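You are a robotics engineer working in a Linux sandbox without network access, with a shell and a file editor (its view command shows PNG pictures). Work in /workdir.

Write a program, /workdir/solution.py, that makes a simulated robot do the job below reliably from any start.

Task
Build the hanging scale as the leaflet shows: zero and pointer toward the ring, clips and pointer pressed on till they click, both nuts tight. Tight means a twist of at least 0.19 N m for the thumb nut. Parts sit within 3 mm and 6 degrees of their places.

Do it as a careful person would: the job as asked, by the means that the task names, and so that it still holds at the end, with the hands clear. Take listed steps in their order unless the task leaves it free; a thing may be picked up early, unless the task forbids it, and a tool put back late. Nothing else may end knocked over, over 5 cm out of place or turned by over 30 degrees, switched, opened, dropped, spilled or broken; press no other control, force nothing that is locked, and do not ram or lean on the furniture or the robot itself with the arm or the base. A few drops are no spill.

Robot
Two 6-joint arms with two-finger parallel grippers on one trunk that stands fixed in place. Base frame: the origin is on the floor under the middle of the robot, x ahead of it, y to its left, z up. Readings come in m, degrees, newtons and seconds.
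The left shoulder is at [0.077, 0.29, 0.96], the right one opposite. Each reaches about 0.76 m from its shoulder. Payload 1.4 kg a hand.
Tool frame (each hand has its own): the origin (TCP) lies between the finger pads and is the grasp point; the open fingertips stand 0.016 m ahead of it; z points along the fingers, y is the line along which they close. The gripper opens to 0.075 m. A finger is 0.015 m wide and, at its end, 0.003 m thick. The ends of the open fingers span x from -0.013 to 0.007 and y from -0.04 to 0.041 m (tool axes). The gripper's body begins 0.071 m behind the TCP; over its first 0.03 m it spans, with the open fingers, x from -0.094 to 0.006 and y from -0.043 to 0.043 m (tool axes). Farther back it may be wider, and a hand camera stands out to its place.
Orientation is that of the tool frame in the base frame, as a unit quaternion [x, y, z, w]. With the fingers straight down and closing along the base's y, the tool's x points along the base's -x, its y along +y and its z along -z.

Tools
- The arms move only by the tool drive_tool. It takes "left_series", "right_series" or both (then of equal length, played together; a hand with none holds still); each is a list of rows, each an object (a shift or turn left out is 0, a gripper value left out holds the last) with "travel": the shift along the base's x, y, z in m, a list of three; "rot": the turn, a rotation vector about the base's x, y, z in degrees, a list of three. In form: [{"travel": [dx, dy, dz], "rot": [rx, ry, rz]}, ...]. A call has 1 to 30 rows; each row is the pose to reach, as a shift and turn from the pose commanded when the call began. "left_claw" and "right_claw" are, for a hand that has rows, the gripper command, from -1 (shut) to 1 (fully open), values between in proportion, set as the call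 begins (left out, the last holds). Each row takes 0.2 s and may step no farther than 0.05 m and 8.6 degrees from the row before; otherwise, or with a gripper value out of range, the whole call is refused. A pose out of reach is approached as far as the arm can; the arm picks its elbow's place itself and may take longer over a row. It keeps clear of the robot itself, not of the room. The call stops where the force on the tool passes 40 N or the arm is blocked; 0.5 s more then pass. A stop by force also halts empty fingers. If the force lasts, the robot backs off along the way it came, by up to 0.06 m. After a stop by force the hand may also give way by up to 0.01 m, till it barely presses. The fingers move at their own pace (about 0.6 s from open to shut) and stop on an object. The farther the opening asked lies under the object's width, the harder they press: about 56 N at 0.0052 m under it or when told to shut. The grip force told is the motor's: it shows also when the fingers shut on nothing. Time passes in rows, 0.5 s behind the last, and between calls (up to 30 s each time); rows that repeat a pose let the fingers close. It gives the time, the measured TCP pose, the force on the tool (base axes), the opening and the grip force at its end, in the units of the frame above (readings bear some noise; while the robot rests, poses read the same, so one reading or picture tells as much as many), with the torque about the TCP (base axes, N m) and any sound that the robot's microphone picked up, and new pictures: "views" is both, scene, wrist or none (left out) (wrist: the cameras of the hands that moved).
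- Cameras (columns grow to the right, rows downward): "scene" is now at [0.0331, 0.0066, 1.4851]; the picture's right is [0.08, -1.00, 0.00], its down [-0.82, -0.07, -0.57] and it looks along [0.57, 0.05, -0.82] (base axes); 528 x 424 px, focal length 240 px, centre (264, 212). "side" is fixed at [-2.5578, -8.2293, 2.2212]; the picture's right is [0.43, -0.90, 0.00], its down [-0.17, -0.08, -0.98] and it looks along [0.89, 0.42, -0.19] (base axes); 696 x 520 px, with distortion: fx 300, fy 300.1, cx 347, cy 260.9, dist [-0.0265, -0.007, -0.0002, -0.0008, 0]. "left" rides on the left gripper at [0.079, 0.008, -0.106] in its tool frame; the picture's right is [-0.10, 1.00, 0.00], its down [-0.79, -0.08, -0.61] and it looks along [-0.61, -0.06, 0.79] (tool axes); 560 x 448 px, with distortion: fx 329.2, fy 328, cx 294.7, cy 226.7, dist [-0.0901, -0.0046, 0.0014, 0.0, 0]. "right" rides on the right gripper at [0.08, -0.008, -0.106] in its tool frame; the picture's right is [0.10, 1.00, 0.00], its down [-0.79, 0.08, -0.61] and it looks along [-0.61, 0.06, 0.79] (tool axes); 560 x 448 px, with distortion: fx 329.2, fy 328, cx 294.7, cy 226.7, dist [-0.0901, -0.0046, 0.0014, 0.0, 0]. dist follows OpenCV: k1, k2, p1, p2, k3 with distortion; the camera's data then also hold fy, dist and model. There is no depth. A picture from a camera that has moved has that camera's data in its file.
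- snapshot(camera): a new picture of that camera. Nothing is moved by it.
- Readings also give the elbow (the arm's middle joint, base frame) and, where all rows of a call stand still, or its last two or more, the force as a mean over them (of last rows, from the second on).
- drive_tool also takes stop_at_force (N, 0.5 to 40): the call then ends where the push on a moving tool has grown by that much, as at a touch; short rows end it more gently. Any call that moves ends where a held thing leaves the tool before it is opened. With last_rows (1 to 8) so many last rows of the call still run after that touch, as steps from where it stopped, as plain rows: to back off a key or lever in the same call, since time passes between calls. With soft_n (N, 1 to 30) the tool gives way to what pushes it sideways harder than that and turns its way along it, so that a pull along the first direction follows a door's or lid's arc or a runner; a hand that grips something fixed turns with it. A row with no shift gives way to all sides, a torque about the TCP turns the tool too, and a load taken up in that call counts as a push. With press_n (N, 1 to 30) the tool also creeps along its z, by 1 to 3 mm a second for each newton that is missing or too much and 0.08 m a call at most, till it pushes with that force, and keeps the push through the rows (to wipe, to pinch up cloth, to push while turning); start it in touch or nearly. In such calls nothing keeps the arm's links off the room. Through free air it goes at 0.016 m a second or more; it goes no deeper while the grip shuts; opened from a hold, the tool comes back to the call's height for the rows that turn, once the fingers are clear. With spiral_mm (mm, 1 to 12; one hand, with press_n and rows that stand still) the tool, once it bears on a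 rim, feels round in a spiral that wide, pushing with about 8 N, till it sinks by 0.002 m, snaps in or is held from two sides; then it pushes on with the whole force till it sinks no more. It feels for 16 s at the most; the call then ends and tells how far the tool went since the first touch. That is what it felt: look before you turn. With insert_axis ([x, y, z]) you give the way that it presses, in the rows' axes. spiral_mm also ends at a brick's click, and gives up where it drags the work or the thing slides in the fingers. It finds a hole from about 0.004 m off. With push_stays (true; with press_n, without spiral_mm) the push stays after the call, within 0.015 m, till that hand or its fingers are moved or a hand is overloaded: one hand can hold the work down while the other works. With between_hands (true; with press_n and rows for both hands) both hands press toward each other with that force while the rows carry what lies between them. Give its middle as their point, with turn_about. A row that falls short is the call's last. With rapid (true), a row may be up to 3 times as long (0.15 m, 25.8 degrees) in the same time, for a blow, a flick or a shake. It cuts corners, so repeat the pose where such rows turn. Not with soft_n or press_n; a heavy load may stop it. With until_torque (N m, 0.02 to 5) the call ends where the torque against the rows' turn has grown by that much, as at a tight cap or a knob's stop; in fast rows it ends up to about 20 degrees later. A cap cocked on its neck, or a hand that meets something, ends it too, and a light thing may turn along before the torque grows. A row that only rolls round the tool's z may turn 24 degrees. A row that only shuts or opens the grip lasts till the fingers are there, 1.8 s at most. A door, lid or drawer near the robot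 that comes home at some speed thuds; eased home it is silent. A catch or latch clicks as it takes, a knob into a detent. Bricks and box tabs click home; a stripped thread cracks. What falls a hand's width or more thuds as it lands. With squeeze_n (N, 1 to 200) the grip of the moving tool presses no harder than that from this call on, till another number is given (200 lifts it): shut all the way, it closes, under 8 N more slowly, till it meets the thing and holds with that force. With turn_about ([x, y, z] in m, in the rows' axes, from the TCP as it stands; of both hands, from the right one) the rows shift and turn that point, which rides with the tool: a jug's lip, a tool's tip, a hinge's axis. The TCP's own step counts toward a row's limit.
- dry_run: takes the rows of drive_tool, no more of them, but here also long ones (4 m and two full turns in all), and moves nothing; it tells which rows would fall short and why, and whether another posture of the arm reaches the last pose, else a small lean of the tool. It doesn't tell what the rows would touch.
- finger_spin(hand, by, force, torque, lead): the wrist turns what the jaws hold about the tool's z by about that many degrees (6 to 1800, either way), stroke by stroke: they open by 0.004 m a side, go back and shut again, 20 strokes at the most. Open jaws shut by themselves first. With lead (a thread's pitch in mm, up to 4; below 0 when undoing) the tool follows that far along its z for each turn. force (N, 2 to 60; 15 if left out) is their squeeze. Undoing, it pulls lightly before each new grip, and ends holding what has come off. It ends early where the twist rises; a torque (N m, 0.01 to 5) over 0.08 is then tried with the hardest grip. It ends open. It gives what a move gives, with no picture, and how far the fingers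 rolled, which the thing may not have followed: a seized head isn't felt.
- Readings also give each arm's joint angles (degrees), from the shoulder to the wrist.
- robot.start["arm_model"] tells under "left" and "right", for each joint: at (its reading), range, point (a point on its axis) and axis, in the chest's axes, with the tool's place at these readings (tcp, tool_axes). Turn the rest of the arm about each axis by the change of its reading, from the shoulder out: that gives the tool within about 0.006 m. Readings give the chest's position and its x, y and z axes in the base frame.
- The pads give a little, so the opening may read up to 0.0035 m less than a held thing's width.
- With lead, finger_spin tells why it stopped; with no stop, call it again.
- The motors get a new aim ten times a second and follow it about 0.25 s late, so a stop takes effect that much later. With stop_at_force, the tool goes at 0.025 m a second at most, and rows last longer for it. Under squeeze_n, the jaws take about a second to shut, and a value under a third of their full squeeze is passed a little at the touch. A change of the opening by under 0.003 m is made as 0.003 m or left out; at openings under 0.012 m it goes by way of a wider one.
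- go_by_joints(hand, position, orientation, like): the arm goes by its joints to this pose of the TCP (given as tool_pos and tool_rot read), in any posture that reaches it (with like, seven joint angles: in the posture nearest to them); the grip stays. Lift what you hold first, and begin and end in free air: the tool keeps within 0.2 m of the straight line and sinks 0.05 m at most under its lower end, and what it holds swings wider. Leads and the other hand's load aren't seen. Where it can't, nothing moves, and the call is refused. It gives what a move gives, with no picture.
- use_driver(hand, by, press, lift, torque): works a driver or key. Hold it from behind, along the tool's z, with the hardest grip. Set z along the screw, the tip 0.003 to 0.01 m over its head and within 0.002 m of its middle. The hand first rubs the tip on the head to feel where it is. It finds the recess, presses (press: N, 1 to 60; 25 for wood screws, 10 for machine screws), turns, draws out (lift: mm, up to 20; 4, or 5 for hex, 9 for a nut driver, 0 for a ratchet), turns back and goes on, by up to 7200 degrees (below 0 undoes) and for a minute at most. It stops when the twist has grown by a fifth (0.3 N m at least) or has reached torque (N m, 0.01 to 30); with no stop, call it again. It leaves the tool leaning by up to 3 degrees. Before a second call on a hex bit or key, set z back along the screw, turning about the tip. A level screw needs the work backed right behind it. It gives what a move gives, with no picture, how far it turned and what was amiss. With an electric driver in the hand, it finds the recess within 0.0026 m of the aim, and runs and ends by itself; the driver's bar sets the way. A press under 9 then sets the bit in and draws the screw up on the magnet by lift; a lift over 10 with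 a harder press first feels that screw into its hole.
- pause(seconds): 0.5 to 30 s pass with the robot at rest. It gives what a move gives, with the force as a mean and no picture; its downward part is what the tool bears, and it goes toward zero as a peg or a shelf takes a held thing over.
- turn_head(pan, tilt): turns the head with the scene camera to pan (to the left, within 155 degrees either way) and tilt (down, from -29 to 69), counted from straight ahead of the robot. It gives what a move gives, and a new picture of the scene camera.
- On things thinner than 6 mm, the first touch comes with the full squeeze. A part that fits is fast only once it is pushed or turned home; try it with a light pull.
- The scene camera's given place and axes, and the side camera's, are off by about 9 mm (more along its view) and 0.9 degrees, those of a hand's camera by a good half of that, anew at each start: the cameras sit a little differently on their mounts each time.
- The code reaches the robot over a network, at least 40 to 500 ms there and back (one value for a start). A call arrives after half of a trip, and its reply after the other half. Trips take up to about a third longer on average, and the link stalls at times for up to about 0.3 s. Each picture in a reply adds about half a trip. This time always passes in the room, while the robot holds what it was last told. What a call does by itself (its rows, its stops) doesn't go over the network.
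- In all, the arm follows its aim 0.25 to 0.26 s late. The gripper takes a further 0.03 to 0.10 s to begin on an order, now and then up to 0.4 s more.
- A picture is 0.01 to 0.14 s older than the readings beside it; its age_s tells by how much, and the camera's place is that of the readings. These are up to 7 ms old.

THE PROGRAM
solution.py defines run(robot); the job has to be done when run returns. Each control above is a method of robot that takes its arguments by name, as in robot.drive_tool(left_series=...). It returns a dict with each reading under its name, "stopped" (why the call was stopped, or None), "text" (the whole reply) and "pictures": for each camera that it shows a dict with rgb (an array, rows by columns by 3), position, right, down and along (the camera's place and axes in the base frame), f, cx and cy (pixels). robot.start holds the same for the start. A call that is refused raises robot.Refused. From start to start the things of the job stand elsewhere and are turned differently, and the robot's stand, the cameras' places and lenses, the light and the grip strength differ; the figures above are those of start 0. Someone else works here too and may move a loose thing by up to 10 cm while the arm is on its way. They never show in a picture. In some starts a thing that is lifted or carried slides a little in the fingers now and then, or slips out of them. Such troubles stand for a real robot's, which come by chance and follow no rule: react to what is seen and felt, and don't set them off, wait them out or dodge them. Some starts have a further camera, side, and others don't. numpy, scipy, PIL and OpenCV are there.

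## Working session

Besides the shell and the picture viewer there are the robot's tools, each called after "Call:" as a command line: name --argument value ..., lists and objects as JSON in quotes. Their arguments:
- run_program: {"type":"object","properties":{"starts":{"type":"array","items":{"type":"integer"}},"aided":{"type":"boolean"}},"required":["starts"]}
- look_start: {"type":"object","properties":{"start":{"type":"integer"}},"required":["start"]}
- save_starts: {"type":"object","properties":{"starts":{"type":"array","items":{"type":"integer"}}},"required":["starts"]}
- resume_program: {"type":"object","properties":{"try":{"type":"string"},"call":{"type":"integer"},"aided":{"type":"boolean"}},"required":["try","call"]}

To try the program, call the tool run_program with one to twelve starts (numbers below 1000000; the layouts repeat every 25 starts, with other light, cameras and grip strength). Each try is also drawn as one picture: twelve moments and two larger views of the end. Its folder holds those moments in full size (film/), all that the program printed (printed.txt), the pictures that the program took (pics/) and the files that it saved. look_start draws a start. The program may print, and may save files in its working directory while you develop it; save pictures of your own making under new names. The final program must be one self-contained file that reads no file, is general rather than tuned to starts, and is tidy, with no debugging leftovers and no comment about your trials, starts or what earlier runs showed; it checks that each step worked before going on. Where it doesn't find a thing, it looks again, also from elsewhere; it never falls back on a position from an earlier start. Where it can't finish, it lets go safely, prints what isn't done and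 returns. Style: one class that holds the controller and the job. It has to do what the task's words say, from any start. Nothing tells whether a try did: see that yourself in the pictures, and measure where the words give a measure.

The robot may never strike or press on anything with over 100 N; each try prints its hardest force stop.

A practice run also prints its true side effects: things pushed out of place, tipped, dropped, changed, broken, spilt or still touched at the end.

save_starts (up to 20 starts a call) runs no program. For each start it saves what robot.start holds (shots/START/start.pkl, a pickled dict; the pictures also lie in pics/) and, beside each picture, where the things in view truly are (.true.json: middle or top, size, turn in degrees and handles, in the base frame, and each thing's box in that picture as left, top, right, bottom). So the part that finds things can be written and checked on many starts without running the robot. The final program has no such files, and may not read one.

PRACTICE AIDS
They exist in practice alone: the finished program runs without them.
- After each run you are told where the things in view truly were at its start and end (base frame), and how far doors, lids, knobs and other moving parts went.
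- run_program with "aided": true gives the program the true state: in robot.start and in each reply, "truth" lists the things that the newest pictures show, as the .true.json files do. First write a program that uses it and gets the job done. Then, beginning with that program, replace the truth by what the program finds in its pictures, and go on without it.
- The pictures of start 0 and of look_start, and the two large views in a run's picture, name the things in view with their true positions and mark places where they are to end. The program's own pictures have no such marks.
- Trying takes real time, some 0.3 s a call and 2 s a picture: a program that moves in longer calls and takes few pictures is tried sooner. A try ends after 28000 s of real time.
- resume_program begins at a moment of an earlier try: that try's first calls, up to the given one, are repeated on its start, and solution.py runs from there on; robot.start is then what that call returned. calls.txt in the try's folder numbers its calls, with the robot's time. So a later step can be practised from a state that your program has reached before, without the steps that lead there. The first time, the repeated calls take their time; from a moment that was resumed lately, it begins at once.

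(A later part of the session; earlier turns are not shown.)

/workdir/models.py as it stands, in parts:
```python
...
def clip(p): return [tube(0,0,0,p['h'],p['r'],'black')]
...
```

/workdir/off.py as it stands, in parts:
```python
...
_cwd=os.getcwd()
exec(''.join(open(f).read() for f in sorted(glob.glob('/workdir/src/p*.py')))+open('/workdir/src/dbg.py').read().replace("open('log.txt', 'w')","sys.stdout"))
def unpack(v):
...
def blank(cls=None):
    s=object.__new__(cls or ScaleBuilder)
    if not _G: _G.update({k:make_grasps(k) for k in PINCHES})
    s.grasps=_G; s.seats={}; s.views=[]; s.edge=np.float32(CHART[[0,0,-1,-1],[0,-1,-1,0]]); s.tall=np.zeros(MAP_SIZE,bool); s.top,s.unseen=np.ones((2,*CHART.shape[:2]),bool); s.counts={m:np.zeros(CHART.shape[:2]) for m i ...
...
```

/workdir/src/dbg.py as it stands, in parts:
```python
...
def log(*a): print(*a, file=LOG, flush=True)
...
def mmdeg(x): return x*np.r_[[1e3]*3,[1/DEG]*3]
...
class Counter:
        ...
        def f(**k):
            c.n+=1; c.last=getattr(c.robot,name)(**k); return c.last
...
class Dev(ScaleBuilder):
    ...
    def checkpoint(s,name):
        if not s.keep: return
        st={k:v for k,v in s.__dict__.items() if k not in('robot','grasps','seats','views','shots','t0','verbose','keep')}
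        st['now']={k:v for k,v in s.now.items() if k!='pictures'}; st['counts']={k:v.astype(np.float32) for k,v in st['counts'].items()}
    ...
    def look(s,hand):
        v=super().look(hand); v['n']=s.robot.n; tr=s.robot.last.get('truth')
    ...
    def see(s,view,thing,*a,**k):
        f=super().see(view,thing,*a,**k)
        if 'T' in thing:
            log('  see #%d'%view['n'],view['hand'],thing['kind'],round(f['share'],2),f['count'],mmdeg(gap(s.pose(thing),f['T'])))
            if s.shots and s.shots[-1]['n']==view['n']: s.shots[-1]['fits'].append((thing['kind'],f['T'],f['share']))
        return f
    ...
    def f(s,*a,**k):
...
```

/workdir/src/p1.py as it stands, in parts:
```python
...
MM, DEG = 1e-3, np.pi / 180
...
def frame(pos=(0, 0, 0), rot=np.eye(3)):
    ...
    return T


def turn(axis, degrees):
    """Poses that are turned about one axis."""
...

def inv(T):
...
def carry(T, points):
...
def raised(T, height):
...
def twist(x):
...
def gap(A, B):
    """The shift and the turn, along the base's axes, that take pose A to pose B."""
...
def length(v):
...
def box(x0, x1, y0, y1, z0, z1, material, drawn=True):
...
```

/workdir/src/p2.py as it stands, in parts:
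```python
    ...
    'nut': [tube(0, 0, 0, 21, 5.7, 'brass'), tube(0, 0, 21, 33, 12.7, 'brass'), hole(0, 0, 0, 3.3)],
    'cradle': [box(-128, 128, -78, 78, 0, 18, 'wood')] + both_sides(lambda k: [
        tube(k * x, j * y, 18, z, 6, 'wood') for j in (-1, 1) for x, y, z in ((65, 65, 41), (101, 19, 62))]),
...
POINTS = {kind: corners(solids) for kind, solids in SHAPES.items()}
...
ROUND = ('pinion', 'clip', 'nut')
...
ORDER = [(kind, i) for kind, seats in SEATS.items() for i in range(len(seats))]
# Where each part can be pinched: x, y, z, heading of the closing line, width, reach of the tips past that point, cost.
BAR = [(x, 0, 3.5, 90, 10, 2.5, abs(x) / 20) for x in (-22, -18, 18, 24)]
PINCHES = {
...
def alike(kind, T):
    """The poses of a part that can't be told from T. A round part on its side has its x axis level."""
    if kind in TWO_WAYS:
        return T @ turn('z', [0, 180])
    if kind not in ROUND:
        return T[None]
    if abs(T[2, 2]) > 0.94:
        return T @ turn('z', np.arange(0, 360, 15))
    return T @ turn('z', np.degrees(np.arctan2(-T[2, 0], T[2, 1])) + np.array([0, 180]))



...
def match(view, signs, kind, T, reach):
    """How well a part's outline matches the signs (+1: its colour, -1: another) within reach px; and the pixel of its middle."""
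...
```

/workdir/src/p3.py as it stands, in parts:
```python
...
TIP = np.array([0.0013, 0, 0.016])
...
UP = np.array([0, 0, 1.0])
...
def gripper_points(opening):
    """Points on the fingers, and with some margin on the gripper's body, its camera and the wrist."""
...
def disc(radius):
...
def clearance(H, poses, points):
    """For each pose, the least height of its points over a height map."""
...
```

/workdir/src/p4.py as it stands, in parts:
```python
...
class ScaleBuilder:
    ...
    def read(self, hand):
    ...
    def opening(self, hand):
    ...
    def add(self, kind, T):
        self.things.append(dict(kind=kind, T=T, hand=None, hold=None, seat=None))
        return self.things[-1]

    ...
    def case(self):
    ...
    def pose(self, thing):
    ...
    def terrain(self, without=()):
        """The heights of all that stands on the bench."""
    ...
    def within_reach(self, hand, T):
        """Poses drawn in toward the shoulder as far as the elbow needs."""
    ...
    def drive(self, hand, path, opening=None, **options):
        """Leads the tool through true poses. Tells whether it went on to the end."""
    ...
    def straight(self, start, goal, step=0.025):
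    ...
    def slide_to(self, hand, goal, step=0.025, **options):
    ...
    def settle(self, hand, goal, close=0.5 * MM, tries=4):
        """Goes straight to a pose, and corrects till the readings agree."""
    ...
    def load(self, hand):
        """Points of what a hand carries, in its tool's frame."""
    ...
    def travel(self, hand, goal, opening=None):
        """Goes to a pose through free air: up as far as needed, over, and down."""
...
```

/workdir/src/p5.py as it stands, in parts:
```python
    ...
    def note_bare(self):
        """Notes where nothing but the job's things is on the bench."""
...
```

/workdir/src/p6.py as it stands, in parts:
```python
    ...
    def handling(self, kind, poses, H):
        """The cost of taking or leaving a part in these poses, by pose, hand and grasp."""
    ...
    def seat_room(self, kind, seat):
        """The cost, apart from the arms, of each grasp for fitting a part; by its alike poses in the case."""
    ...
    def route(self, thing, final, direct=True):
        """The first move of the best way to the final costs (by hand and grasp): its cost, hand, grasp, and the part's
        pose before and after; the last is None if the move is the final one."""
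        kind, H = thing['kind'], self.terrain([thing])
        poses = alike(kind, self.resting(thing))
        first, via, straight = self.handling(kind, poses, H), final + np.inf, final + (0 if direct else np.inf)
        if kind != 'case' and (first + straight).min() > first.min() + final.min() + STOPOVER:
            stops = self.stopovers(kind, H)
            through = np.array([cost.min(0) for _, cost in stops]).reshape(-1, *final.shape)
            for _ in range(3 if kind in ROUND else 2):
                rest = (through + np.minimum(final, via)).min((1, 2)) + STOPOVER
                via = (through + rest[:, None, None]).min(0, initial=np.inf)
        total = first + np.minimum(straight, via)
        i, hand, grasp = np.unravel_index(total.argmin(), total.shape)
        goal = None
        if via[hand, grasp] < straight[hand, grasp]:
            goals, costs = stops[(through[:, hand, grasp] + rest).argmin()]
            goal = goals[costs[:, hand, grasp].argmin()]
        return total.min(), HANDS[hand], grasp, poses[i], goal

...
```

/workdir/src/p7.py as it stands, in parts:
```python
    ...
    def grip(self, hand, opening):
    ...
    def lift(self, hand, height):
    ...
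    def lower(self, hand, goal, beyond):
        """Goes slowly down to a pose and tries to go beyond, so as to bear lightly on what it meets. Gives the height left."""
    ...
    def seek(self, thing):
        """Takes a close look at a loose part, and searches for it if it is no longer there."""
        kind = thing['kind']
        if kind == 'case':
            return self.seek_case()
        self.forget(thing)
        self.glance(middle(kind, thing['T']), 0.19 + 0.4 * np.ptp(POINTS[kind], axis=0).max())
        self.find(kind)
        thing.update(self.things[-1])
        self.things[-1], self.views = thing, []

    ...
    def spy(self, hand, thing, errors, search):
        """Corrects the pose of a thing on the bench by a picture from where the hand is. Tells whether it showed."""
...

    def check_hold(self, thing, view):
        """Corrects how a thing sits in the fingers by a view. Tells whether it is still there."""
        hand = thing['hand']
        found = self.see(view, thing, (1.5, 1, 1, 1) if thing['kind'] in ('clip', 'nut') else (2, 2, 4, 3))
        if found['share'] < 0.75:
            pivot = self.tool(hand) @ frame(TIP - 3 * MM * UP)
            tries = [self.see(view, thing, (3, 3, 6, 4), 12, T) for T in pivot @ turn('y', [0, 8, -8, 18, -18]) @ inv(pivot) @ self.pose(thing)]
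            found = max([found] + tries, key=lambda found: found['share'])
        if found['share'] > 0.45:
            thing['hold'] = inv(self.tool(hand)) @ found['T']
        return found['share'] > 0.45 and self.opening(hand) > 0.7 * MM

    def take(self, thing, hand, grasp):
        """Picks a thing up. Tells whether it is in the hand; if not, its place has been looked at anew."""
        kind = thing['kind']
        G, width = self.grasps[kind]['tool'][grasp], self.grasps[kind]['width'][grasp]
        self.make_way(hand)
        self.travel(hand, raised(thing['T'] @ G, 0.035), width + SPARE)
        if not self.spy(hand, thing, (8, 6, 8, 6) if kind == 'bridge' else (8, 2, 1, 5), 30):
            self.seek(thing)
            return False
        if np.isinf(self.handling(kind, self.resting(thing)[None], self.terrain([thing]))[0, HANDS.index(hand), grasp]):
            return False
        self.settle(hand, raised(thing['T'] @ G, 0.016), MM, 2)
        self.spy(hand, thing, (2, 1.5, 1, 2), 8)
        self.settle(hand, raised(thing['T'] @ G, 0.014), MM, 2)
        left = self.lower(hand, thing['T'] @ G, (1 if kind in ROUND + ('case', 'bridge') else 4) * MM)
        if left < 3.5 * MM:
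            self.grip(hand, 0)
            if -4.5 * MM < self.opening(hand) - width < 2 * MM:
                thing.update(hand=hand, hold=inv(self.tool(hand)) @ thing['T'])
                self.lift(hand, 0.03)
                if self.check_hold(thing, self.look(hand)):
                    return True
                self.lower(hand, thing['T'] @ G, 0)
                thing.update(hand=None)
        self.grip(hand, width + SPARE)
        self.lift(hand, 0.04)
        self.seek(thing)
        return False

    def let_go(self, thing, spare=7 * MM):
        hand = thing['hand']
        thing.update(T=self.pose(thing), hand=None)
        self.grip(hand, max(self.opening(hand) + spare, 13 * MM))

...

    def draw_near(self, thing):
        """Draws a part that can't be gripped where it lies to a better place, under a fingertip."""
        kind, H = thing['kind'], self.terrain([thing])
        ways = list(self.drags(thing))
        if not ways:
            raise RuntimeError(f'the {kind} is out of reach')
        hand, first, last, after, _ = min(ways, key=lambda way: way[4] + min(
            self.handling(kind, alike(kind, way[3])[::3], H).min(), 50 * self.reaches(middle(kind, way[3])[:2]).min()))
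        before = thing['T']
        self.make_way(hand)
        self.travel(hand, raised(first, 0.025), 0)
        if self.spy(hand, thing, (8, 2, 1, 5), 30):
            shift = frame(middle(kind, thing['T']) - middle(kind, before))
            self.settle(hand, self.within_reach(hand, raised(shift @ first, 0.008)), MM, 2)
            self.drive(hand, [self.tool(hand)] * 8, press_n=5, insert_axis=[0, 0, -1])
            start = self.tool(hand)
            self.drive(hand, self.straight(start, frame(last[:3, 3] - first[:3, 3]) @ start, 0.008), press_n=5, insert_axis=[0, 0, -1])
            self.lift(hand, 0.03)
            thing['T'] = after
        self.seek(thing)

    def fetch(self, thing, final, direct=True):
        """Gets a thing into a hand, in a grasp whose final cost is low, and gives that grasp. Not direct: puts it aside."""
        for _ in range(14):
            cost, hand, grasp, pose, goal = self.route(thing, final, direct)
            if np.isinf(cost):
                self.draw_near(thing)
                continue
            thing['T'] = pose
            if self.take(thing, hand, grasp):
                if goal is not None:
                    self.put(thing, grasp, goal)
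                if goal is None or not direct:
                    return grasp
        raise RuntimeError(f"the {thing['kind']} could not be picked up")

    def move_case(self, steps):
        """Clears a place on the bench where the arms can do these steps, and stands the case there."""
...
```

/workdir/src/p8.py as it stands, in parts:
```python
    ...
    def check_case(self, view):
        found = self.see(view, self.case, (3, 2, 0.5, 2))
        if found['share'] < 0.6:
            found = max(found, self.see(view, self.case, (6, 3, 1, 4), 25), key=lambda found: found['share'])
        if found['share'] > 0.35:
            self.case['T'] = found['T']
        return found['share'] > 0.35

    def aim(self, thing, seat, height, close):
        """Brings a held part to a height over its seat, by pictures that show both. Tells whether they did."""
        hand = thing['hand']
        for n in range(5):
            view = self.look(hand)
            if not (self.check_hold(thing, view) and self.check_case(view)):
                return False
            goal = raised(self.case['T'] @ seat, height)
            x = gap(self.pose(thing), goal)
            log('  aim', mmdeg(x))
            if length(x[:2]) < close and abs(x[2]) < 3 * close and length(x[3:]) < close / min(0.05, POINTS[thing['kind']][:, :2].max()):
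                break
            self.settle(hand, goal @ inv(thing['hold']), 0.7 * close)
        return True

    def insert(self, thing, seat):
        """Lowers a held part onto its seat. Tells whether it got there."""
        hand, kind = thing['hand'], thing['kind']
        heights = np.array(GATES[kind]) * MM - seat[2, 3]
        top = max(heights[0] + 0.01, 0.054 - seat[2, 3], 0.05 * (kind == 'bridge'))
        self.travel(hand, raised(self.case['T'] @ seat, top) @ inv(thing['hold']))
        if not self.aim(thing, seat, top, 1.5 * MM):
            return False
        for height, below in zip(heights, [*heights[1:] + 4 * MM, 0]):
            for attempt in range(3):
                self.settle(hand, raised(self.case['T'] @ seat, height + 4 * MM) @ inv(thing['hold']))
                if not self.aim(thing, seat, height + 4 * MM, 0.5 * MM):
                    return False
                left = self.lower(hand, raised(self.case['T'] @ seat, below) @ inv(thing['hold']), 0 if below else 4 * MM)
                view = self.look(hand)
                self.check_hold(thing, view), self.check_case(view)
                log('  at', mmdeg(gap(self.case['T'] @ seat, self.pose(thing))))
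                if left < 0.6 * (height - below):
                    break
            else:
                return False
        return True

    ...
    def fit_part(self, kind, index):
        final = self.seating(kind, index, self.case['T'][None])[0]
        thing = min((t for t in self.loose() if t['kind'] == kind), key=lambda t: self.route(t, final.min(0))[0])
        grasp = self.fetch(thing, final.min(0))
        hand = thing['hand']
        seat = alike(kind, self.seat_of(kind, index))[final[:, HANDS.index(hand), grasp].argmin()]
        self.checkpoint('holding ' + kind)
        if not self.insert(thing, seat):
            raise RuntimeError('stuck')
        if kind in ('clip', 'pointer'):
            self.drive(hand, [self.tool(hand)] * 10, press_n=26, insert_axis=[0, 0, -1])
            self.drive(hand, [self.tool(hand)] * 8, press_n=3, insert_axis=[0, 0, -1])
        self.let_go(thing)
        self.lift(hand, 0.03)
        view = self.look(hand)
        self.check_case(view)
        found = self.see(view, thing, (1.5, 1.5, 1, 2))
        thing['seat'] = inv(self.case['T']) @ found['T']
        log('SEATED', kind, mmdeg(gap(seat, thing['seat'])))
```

View /workdir/v/a.png

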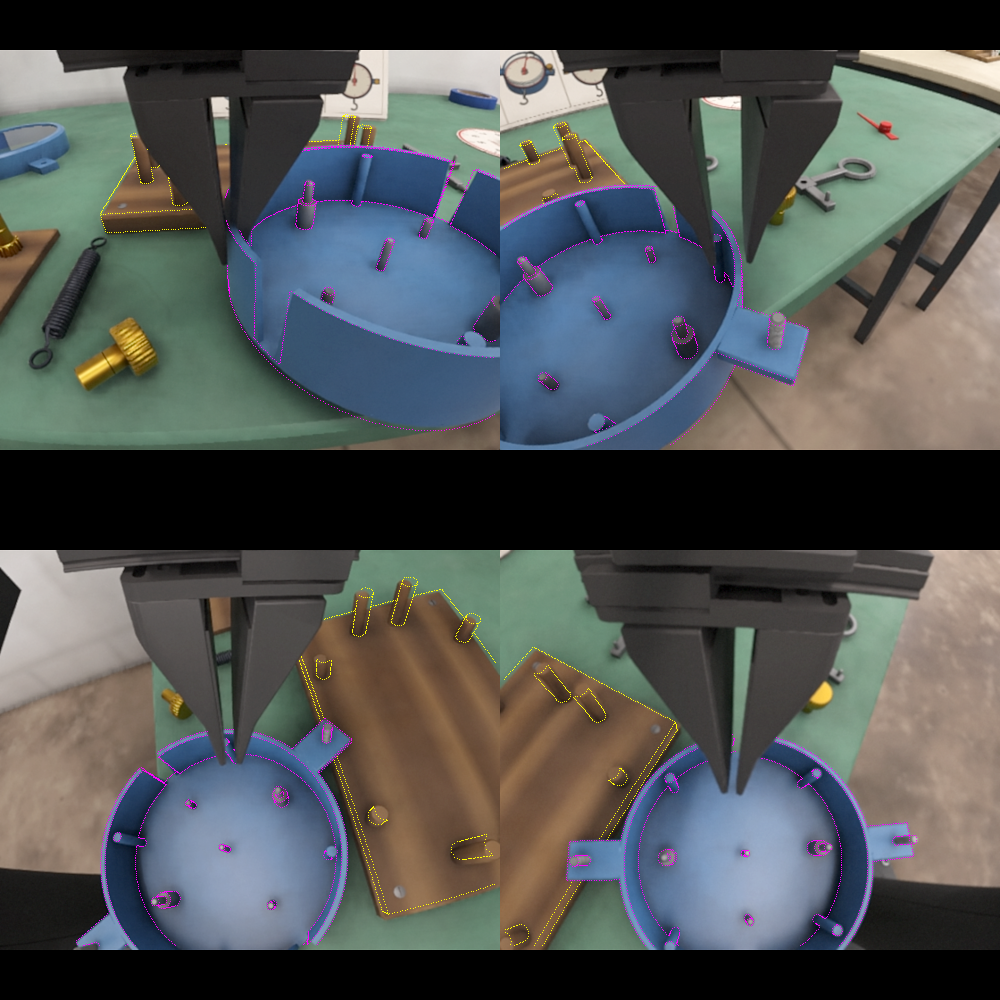

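```bash
cd /workdir && python - <<'E'
p='/workdir/src/p3.py'; s=open(p).read()
s=s.replace('''            if kind not in ROUND:
                G = G[clearance(own, place @ G, gripper_points((width + 7) * MM)) > 0.3 * MM]
''','''            if kind == 'case':
                G = G @ frame((0.004, 0, 0))
            for spare, shift in () if kind in ROUND else ((8, 0),) if kind == 'case' else ((4, -1.5), (4, 1.5), (11, 0)):
                G = G[clearance(own, place @ G, gripper_points((width + spare) * MM) + (shift * MM, 0, 0)) > 0.3 * MM]
''')
open(p,'w').write(s)
p='/workdir/src/p2.py'; s=open(p).read()
s=s.replace("'cradle': [box(-128, 128, -78, 78, 0, 18, 'wood')]","'cradle': [box(-129, 129, -80, 80, 0, 18, 'wood')]")
s=s.replace("for x in (-22, -18, 18, 24)]","for x in (-25, -21, -17, 17, 21, 25)]")
open(p,'w').write(s)

p='/workdir/src/p4.py'; s=open(p).read()
s=s.replace("dict(kind=kind, T=T, hand=None, hold=None, seat=None)","dict(kind=kind, T=T, hand=None, hold=None, seat=None, misses=0)")
open(p,'w').write(s)
p='/workdir/src/p6.py'; s=open(p).read()
s=s.replace("first, via, straight = self.handling(kind, poses, H), final","first, via, straight = self.handling(kind, poses, H) + thing.get('misses', 0), final")
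open(p,'w').write(s)

p='/workdir/src/p7.py'; s=open(p).read()
a=s.index("    def check_hold("); b=s.index("    def take(")
s=s[:a]+'''    def check_hold(self, thing, view):
        """Corrects how a thing sits in the fingers by a view. Tells whether it is still there."""
        hand, T = thing['hand'], self.pose(thing)
        found = self.see(view, thing, (2, 1.5, 0.05, 2), 8)
        if found['share'] < 0.88 * thing['share']:
            pivot = self.tool(hand) @ frame(TIP - 3 * MM * UP)
            turns = np.vstack([turn('y', [0, 6, -6, 15, -15]), turn('z', [5, -5])])
            tries = [self.see(view, thing, (3, 3, 5, 4), 16, guess) for guess in pivot @ turns @ inv(pivot) @ T]
            found = max([found] + tries, key=lambda f: f['share'] + 0.08 * (f is found))
        if found['share'] > 0.45:
            thing.update(hold=inv(self.tool(hand)) @ found['T'], share=max(found['share'], 0.7))
        return found['share'] > 0.45 and self.opening(hand) > 0.7 * MM

'''+s[b:]
s=s.replace("thing.update(hand=hand, hold=inv(self.tool(hand)) @ thing['T'])","thing.update(hand=hand, hold=inv(self.tool(hand)) @ thing['T'], share=0.85)")
s=s.replace('''        self.lift(hand, 0.04)
        self.seek(thing)
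''','''        self.lift(hand, 0.04)
        self.seek(thing)
        similar = length(gap(self.grasps[kind]['tool'], G) * (1, 1, 1, 0.02, 0.02, 0.02)) < 0.007
        thing['misses'] = misses + 2.0 * similar
''')
s=s.replace("        G, width = self.grasps[kind]['tool'][grasp], self.grasps[kind]['width'][grasp]\n","        G, width, misses = self.grasps[kind]['tool'][grasp], self.grasps[kind]['width'][grasp], thing.get('misses', 0)\n")
a=s.index("    def let_go("); b=s.index("    def draw_near(")
s=s[:a]+'''    def ease(self, hand, left, beyond):
        """Takes back most of the push that lower() left."""
        self.slide_to(hand, raised(self.tool(hand), np.clip(left + beyond - 1.5 * MM, 0, 0.012)))

    def let_go(self, thing):
        """Opens the fingers as far as there is room, and draws them off upward."""
        hand, tool = thing['hand'], self.tool(thing['hand'])
        thing.update(T=self.pose(thing), hand=None)
        H, widths = cv2.dilate(self.terrain(), disc(1)), self.opening(hand) + np.array([18, 14, 11, 8]) * MM
        width = next((w for w in widths if clearance(H, raised(tool, 3 * MM)[None], gripper_points(w))[0] > 0), widths[-1])
        self.grip(hand, max(width, 13 * MM))
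        self.drive(hand, self.within_reach(hand, self.straight(self.tool(hand), raised(self.tool(hand), 0.032), 0.006)))

    def put(self, thing, grasp, goal):
        """Puts what a hand holds down on the bench."""
        hand, kind = thing['hand'], thing['kind']
        tool = goal @ self.grasps[kind]['tool'][grasp]
        hover = (0.035 if kind == 'case' else 0.015) + max(self.bench - carry(tool @ thing['hold'], POINTS[kind])[:, 2].min(), 0)
        self.travel(hand, raised(tool, hover))
        if self.check_hold(thing, self.look(hand)):
            held = tool @ thing['hold']
            x = gap(held, goal) * (1 if kind in ROUND else (1, 1, 0, 0, 0, 1))
            tool = self.within_reach(hand, frame(held[:3, 3]) @ twist(x) @ frame(-held[:3, 3]) @ tool)
        self.settle(hand, raised(tool, hover - 0.005), 1.5 * MM)
        left = self.lower(hand, tool, 4 * MM)
        self.ease(hand, left, 4 * MM)
        if kind == 'case':
            self.settle(hand, raised(tool, max(left, 0)), 1.5 * MM, 3)
        self.let_go(thing)
        thing.update(T=goal, misses=0)
        if not self.spy(hand, thing, (6, 2, 1, 5), 20):
            self.seek(thing)

'''+s[b:]
open(p,'w').write(s)

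p='/workdir/src/p8.py'; s=open(p).read()
a=s.index("            if length(x[:2]) < close and"); b=s.index("        return True\n\n    def insert")
s=s[:a]+'''            straight = length(x[3:5]) < 1.2 * DEG and abs(x[5]) * POINTS[thing['kind']][:, :2].max() < 1.2 * close
            if straight and length(x[:2]) < close and abs(x[2]) < 2 * MM:
                break
            self.settle(hand, frame(x[:3]) @ self.tool(hand) if straight else goal @ inv(thing['hold']), 0.7 * close)
'''+s[b:]
s=s.replace("height + 4 * MM, 0.5 * MM","height + 4 * MM, 0.6 * MM")
s=s.replace('''                if left < 0.6 * (height - below):
''','''                if left < 0.6 * (height - below):
                    self.ease(hand, left, 0 if below else 4 * MM)
''')
s=s.replace("        self.lift(hand, 0.03)\n        view","        view")
s=s.replace("found = self.see(view, thing, (1.5, 1.5, 1, 2))","found = self.see(view, thing, (1.5, 1.5, 0.05, 2), 6, self.case['T'] @ seat)")
s=s.replace("found = self.see(view, self.case, (3, 2, 0.5, 2))\n        if found['share'] < 0.6:","found = self.see(view, self.case, (3, 2, 0.5, 2), 8)\n        if found['share'] < 0.55:")
open(p,'w').write(s)

p='/workdir/src/dbg.py'; s=open(p).read()
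s=s.replace("            log('  see #%d'%view['n'],view['hand'],thing['kind'],round(f['share'],2),f['count'],mmdeg(gap(s.pose(thing),f['T'])))","            log('  see #%d'%view['n'],(view['hand'] or 'h')[0],thing['kind'],round(f['share'],2),f['count'],mmdeg(gap(s.pose(thing),f['T'])))")
open(p,'w').write(s)
E
cat > lg.py <<'E'
# lg.py RUN [from-regex [to-regex]] [-v]: compact log. Without -v: no 'see' lines. With -v: best 'see' per shot and kind
import sys,glob,re
v='-v' in sys.argv; a=[x for x in sys.argv[1:] if x!='-v']
for d in sorted(glob.glob(f'/workdir/runs/{a[0]}*')):
    L=open(d+'/log.txt').read().split('\n'); print('==',d.split('/')[-1])
    if len(a)>1:
        i=[n for n,l in enumerate(L) if re.search(a[1],l)]; L=L[i[0]:] if i else []
    if len(a)>2:
        i=[n for n,l in enumerate(L) if n and re.search(a[2],l)]; L=L[:i[0]+1] if i else L
    out=[]
    for l in L:
        if l.startswith('> route') or l.startswith('< fit_part') or l.startswith('    ') or l.startswith('  File') and 'in f' in l[-5:]: continue
        l=re.sub(r' +',' ',l).replace('[ ','[').replace('. ',' ').replace('.]',']')
        m=re.match(r' see (#\d+) \w (.*?) ([01]\.\d+) ',l)
        if m:
            if not v: continue
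            p=re.match(r' see (#\d+) \w (.*?) ([01]\.\d+) ',out[-1]) if out else None
            if p and p.groups()[:2]==m.groups()[:2]:
                if float(m[3])>float(p[3]): out[-1]=l+'*'
                continue
        out.append(l)
    t=''
    for l in out: t+=(';' if l.startswith(' ') and not v or l.startswith('< ') else '\n')+l[:260]
    print(t)
E
cat > exp/move.py <<'E'
def experiment(s):
    s.note_bare()
    s.move_case(ORDER); s.checkpoint('moved')
    for k,i in ORDER[:6]:
        s.fit_part(k,i); s.checkpoint(k)
E
sed -i 's/for _ in range(14):/for _ in range(8):/' src/p7.py
cat > t.py <<'E'
exec(open('/workdir/off.py').read())
s=blank()
for k,g in s.grasps.items(): print(k,len(g['tool']),end='; ')
for k,i in ORDER: print(k,i,np.isfinite(s.seat_room(k,i)[1]).sum(),round(s.seat_room(k,i)[1].min(),1),end='; ')
E
python t.py; python build.py exp/move.py 017_start0:73
```

```text
case 256; hook bar 134; hanger 119; spring 72; pinion 13; bridge 70; clip 144; dial 312; pointer 312; cover 40; nut 48; hook bar 0 46 0.5; hanger 0 38 1.8; spring 0 78 1.5; spring 1 76 1.5; pinion 0 248 0.0; bridge 0 124 0.0; clip 0 452 0.0; clip 1 440 0.0; dial 0 261 0.0; pointer 0 264 0.0; cover 0 80 0.0; nut 0 24 0.0; nut 1 24 0.0; /workdir/runs/017_start0/ck_73.pkl
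```

Call:
resume_program --try "runs/017_start0" --call 73 --aided true

```text
start 0: the program ran to its end; ended at 546 s after 189 calls; force stops 1, the hardest at 40 N; side effects: scale hanger is still touched; picture: runs/021_start0/film.png
truly, at the start (base frame, m): ring hanger middle [0.416, -0.203, 0.748], turned 169.0 degrees; hook bar middle [0.584, -0.107, 0.748], turned -85.0 degrees; coil spring middle [0.441, 0.048, 0.746], turned -1.0 degrees; coil spring middle [0.728, 0.085, 0.746], turned 120.0 degrees; brass pinion middle [0.47, 0.295, 0.778], turned -90.0 degrees; bearing bridge middle [0.456, 0.444, 0.76], turned -92.0 degrees; scale dial middle [0.685, -0.309, 0.745], turned 174.0 degrees; glazed cover middle [0.717, 0.446, 0.755], turned 55.0 degrees; scale pointer middle [0.468, -0.356, 0.746], turned -115.0 degrees; push clip middle [0.358, 0.332, 0.746], turned -82.0 degrees; thumb nut middle [0.372, 0.186, 0.753], turned 129.0 degrees; push clip middle [0.47, 0.582, 0.746], turned -164.0 degrees; thumb nut middle [0.392, 0.029, 0.753], turned 124.0 degrees; scale case middle [0.575, 0.1, 0.791], turned -90.0 degrees
truly, at the end (base frame, m): ring hanger middle [0.415, -0.004, 0.768], turned -165.0 degrees; hook bar middle [0.369, 0.152, 0.762], turned -166.0 degrees; coil spring middle [0.546, 0.347, 0.746], turned 0.0 degrees; coil spring middle [0.728, 0.085, 0.746], turned 120.0 degrees; brass pinion middle [0.47, 0.295, 0.778], turned -90.0 degrees; bearing bridge middle [0.456, 0.444, 0.76], turned -92.0 degrees; scale dial middle [0.685, -0.309, 0.745], turned 174.0 degrees; glazed cover middle [0.717, 0.446, 0.755], turned 55.0 degrees; scale pointer middle [0.468, -0.356, 0.746], turned -115.0 degrees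; thumb nut middle [0.378, -0.101, 0.753], turned 0.0 degrees; push clip middle [0.47, 0.582, 0.746], turned -164.0 degrees; thumb nut middle [0.453, -0.11, 0.756], turned -74.0 degrees; scale case middle [0.391, 0.086, 0.773], turned -165.0 degrees
ERR RuntimeError('stuck')
52 views, clock 545 calls 262 cpu 24 MB 166
```

```bash
cd /workdir; python lg.py 021 'take case'
```

```text
== 021_start0

> take case [call 134]; lower left -1.3 Fz -0.4; grip w 3.7;< take True
> put case [call 145]; lower left -1.2 Fz 2.8; grip w 21.5
CHECKPOINT moved 170 t=390
> fit_part hook bar 0 [call 170]
<route 9.4 right 106 tilt 23 from [601.4 -104.9 740.4] h-84.9 t0.6 to [546.2 -334.9 739.6] h180.0 t0.0 cpu 0.4
<route 9.4 right 106 tilt 23 from [601.4 -104.9 740.4] h-84.9 t0.6 to [546.2 -334.9 739.6] h180.0 t0.0 cpu 0.4
> take hook bar [call 170]; lower left -0.7 Fz 1.7; grip w 17.0; grip w 18.7
> seek hook bar [call 181]
add hook bar [585.9 -106.7 747.9] h-84.3 t0.7 #183;< take False
<route 10.3 right 133 tilt 22 from [596.9 -105.5 740.1] h-84.3 t0.7 to [522.3 -240.6 739.6] h0.0 t0.0 cpu 0.4
> take hook bar [call 183]; lower left -1.7 Fz 5.8; grip w 7.0;< take True
> put hook bar [call 195]; lower left -2.9 Fz 3.8; grip w 25.0
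<route 4.1 right 47 tilt 15 from [522.9 -240.4 740.2] h-0.2 t0.5 to None cpu 0.0
> take hook bar [call 203]; lower left 0.0 Fz 2.5; grip w 5.7;< take True
CHECKPOINT holding hook bar 216 t=469
> insert hook bar [call 216]; aim [0.3 5.1 6.2 1.4 -0.2 -0.3]; aim [-1.4 1.3 0.3 0.2 0.3 -0.1]; aim [-0.4 1.4 1.1 0.2 0.1 0.3]; aim [-0.6 -0.7 -2.4 -0.3 -0 -0.1]; aim [0.2 -0.1 1.2 -0.3 -0.1 -0.1]; lower left 9.7 Fz 18.9; at [-0.3 0.3 15.2 0.5 -0.1 -0 ]; aim [0.3 -0.5 0.9 -0.2 -0.4 0 ]; lower left 5.7 Fz 30.8; at [-0.3 1.5 15.5 11.2 -2.3 -1.3];< insert True; STOP 241 drive_tool stopped in row 1 (right hand): the force on the tool passed its limit at 40 N (the readings are from after the stop); the commanded pose is now the measured one; note 241 stops so far: 1, the hardest at 40 N | stopped in row 1 (right hand): the force on the tool passed its limit at 40 N (the readings are from after the stop); the commanded pose is now the measured one; grip w 14.0; note 242 stops so far: 1, the hardest at 40 N
SEATED hook bar [3 -1.6 1.7 0 0 -1 ]
CHECKPOINT hook bar 243 t=513
> fit_part hanger 0 [call 243]
<route 3.3 right 55 tilt 0 from [427.1 -166.4 739.7] h168.6 t0.1 to None cpu 0.0
<route 3.3 right 55 tilt 0 from [427.1 -166.4 739.7] h168.6 t0.1 to None cpu 0.0
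> take hanger [call 243]; note 244 stops so far: 1, the hardest at 40 N; note 245 stops so far: 1, the hardest at 40 N; note 247 stops so far: 1, the hardest at 40 N; note 249 stops so far: 1, the hardest at 40 N; note 250 stops so far: 1, the hardest at 40 N; lower left -0.9 Fz 6.8; note 251 stops so far: 1, the hardest at 40 N; grip w 9.2; note 252 stops so far: 1, the hardest at 40 N; note 253 stops so far: 1, the hardest at 40 N;< take True
CHECKPOINT holding hanger 254 t=532
> insert hanger [call 254]; note 255 stops so far: 1, the hardest at 40 N; aim [-0.4 -5.7 0.2 -1.2 0.9 0.5]; note 257 stops so far: 1, the hardest at 40 N; note 258 stops so far: 1, the hardest at 40 N; aim [0.1 -1.4 0.5 -0.2 -0.4 -0.5]; note 260 stops so far: 1, the hardest at 40 N; note 261 stops so far: 1, the hardest at 40 N;< insert False
Traceback (most recent call last):; File "solution.py", line 1656, in run; File "solution.py", line 1684, in experiment; File "solution.py", line 1587, in fit_part
RuntimeError: stuck
```

```bash
cd /workdir && python lg.py 021 'insert hook' 'SEATED' -v | cut -c1-90; python - <<'E'
import pickle
S=pickle.load(open('/workdir/runs/021_start0/shots.pkl','rb')); print([x['n'] for x in S if x['n']>170])
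E
```

```text
== 021_start0

> insert hook bar [call 216]
 see #220 r hook bar 0.53 181 [0.6 -2.5 0.3 -0 0 0.2]
 see #220 r case 0.69 644 [0.4 1.3 1.8 1 0.1 0.1]
 aim [0.3 5.1 6.2 1.4 -0.2 -0.3]
 see #222 r hook bar 0.51 171 [0.5 0.2 0.2 -0 0 0.1]
 see #222 r case 0.67 606 [-0.6 1.1 -0.1 0.1 0.1 0.3]
 aim [-1.4 1.3 0.3 0.2 0.3 -0.1]
 see #225 r hook bar 0.52 175 [-0.2 -0.1 -0.1 -0 0 -0.1]
 see #225 r case 0.69 635 [-1.1 0.4 -0.1 -0 0 0.1]
 aim [-0.4 1.4 1.1 0.2 0.1 0.3]
 see #228 r hook bar 0.52 170 [0.5 -0.8 0.3 -3.6 -0.4 0.2]*
 see #228 r case 0.68 547 [-0.5 -0.6 -0.9 -0.2 -0.2 -0.3]
 aim [-0.6 -0.7 -2.4 -0.3 -0 -0.1]
 see #233 r hook bar 0.53 171 [-0.2 0.3 0.1 0 -0 0 ]
 see #233 r case 0.67 535 [-0.3 0.3 0.6 0.1 -0 0.1]
 aim [0.2 -0.1 1.2 -0.3 -0.1 -0.1]
 lower left 9.7 Fz 18.9
 see #235 r hook bar 0.54 175 [0.4 -1 1.1 -1.1 -1.9 0.2]*
 see #235 r case 0.67 546 [-1 -1 -3.9 -0.4 0.2 0 ]
 at [-0.3 0.3 15.2 0.5 -0.1 -0 ]
 see #237 r hook bar 0.54 174 [0.3 -0.5 -0.1 -1.1 -2.1 0.1]*
 see #237 r case 0.66 539 [0.2 0.2 0.4 -0 -0.1 0 ]
 aim [0.3 -0.5 0.9 -0.2 -0.4 0 ]
 lower left 5.7 Fz 30.8
 see #239 r hook bar 0.54 159 [0 0.8 1.8 11.1 -2.6 -1.3]*
 see #239 r case 0.66 544 [-1.9 -3.1 -7.9 -0.7 0.6 0 ]*
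 at [-0.3 1.5 15.5 11.2 -2.3 -1.3];< insert True
 STOP 241 drive_tool stopped in row 1 (right hand): the force on the tool passed its limit
 note 241 stops so far: 1, the hardest at 40 N | stopped in row 1 (right hand): the force 
 grip w 14.0
 note 242 stops so far: 1, the hardest at 40 N
 see #243 r case 0.45 378 [3.8 6.7 9.6 1.8 -1.1 -0.3]*
 see #243 r hook bar 0.09 30 [-0.5 3.5 -9.1 -10.1 2 -0 ]
SEATED hook bar [3 -1.6 1.7 0 0 -1 ]
[172, 174, 183, 185, 188, 195, 197, 203, 206, 209, 216, 220, 222, 225, 228, 233, 235, 237, 239, 243, 246, 248, 254, 256, 259, 262]
```

```bash
cd /workdir && python ov.py 021 2 520 "216" "233" "235" "239"
```

```text
(no output)
```

View /workdir/v/a.png

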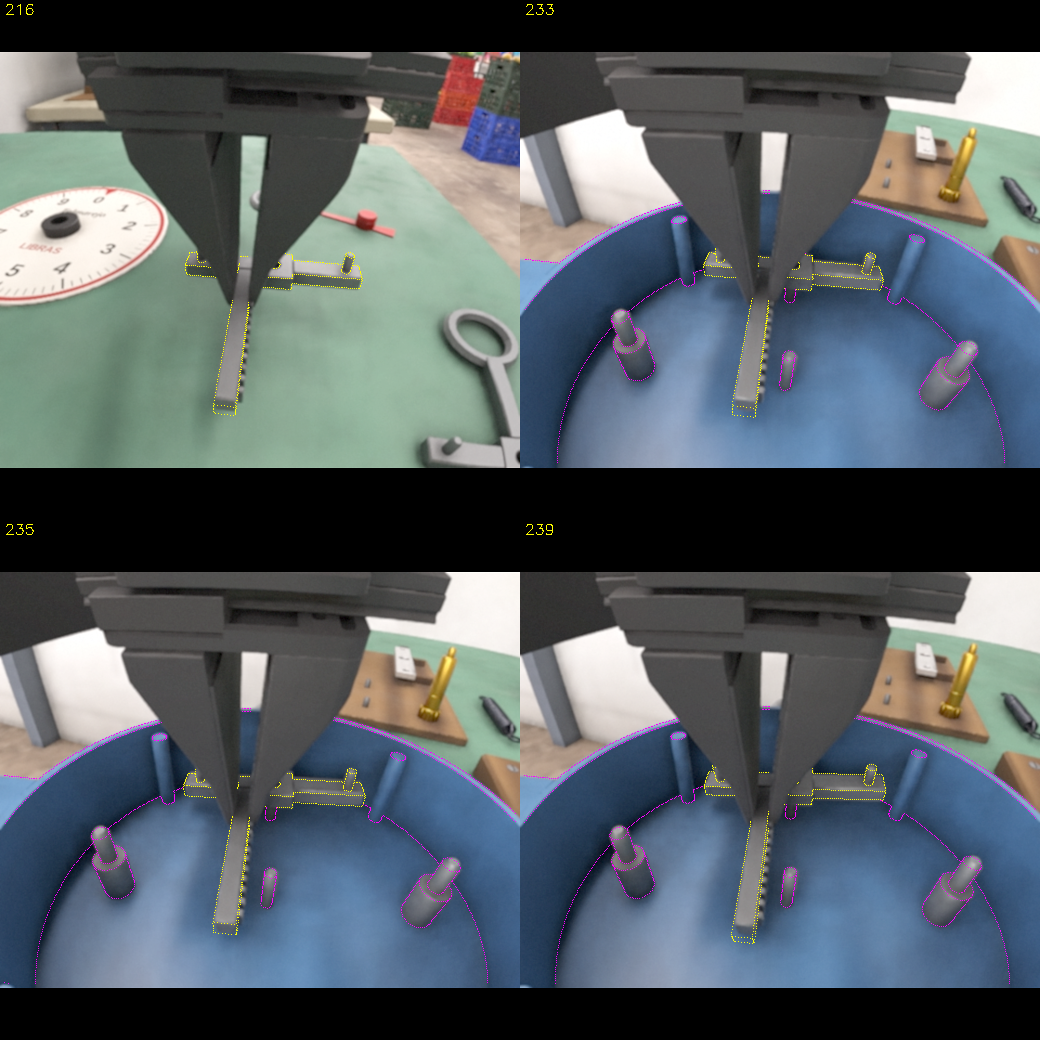

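```bash
cd /workdir && python ov.py 021 2 540 "216:hook bar:105:270:190" "235:hook bar:105:270:190" "209:hook bar:105:270:190" "243:-:105:270:230"; python - <<'E'
import pickle
S=pickle.load(open('/workdir/runs/021_start0/shots.pkl','rb'))
for x in S:
    if x['n'] in(233,235,239,243): print(x['n'],[(t['name'][:6],t['centre'],t['yaw'],t['size']) for t in x['truth'] if t['name'] in('scale case','hook bar')])
E
```

```text
233 [('hook b', [0.374, 0.146, 0.765], -165.0, [0.082, 0.161, 0.017]), ('scale ', [0.391, 0.086, 0.773], -165.0, [0.236, 0.171, 0.066])]
235 [('hook b', [0.374, 0.146, 0.766], -165.0, [0.082, 0.161, 0.017]), ('scale ', [0.391, 0.086, 0.773], -165.0, [0.236, 0.171, 0.066])]
239 [('hook b', [0.374, 0.146, 0.767], -166.0, [0.082, 0.161, 0.017]), ('scale ', [0.391, 0.086, 0.773], -165.0, [0.236, 0.171, 0.066])]
243 [('hook b', [0.369, 0.152, 0.762], -166.0, [0.082, 0.161, 0.017]), ('scale ', [0.391, 0.086, 0.773], -165.0, [0.236, 0.171, 0.066])]
```

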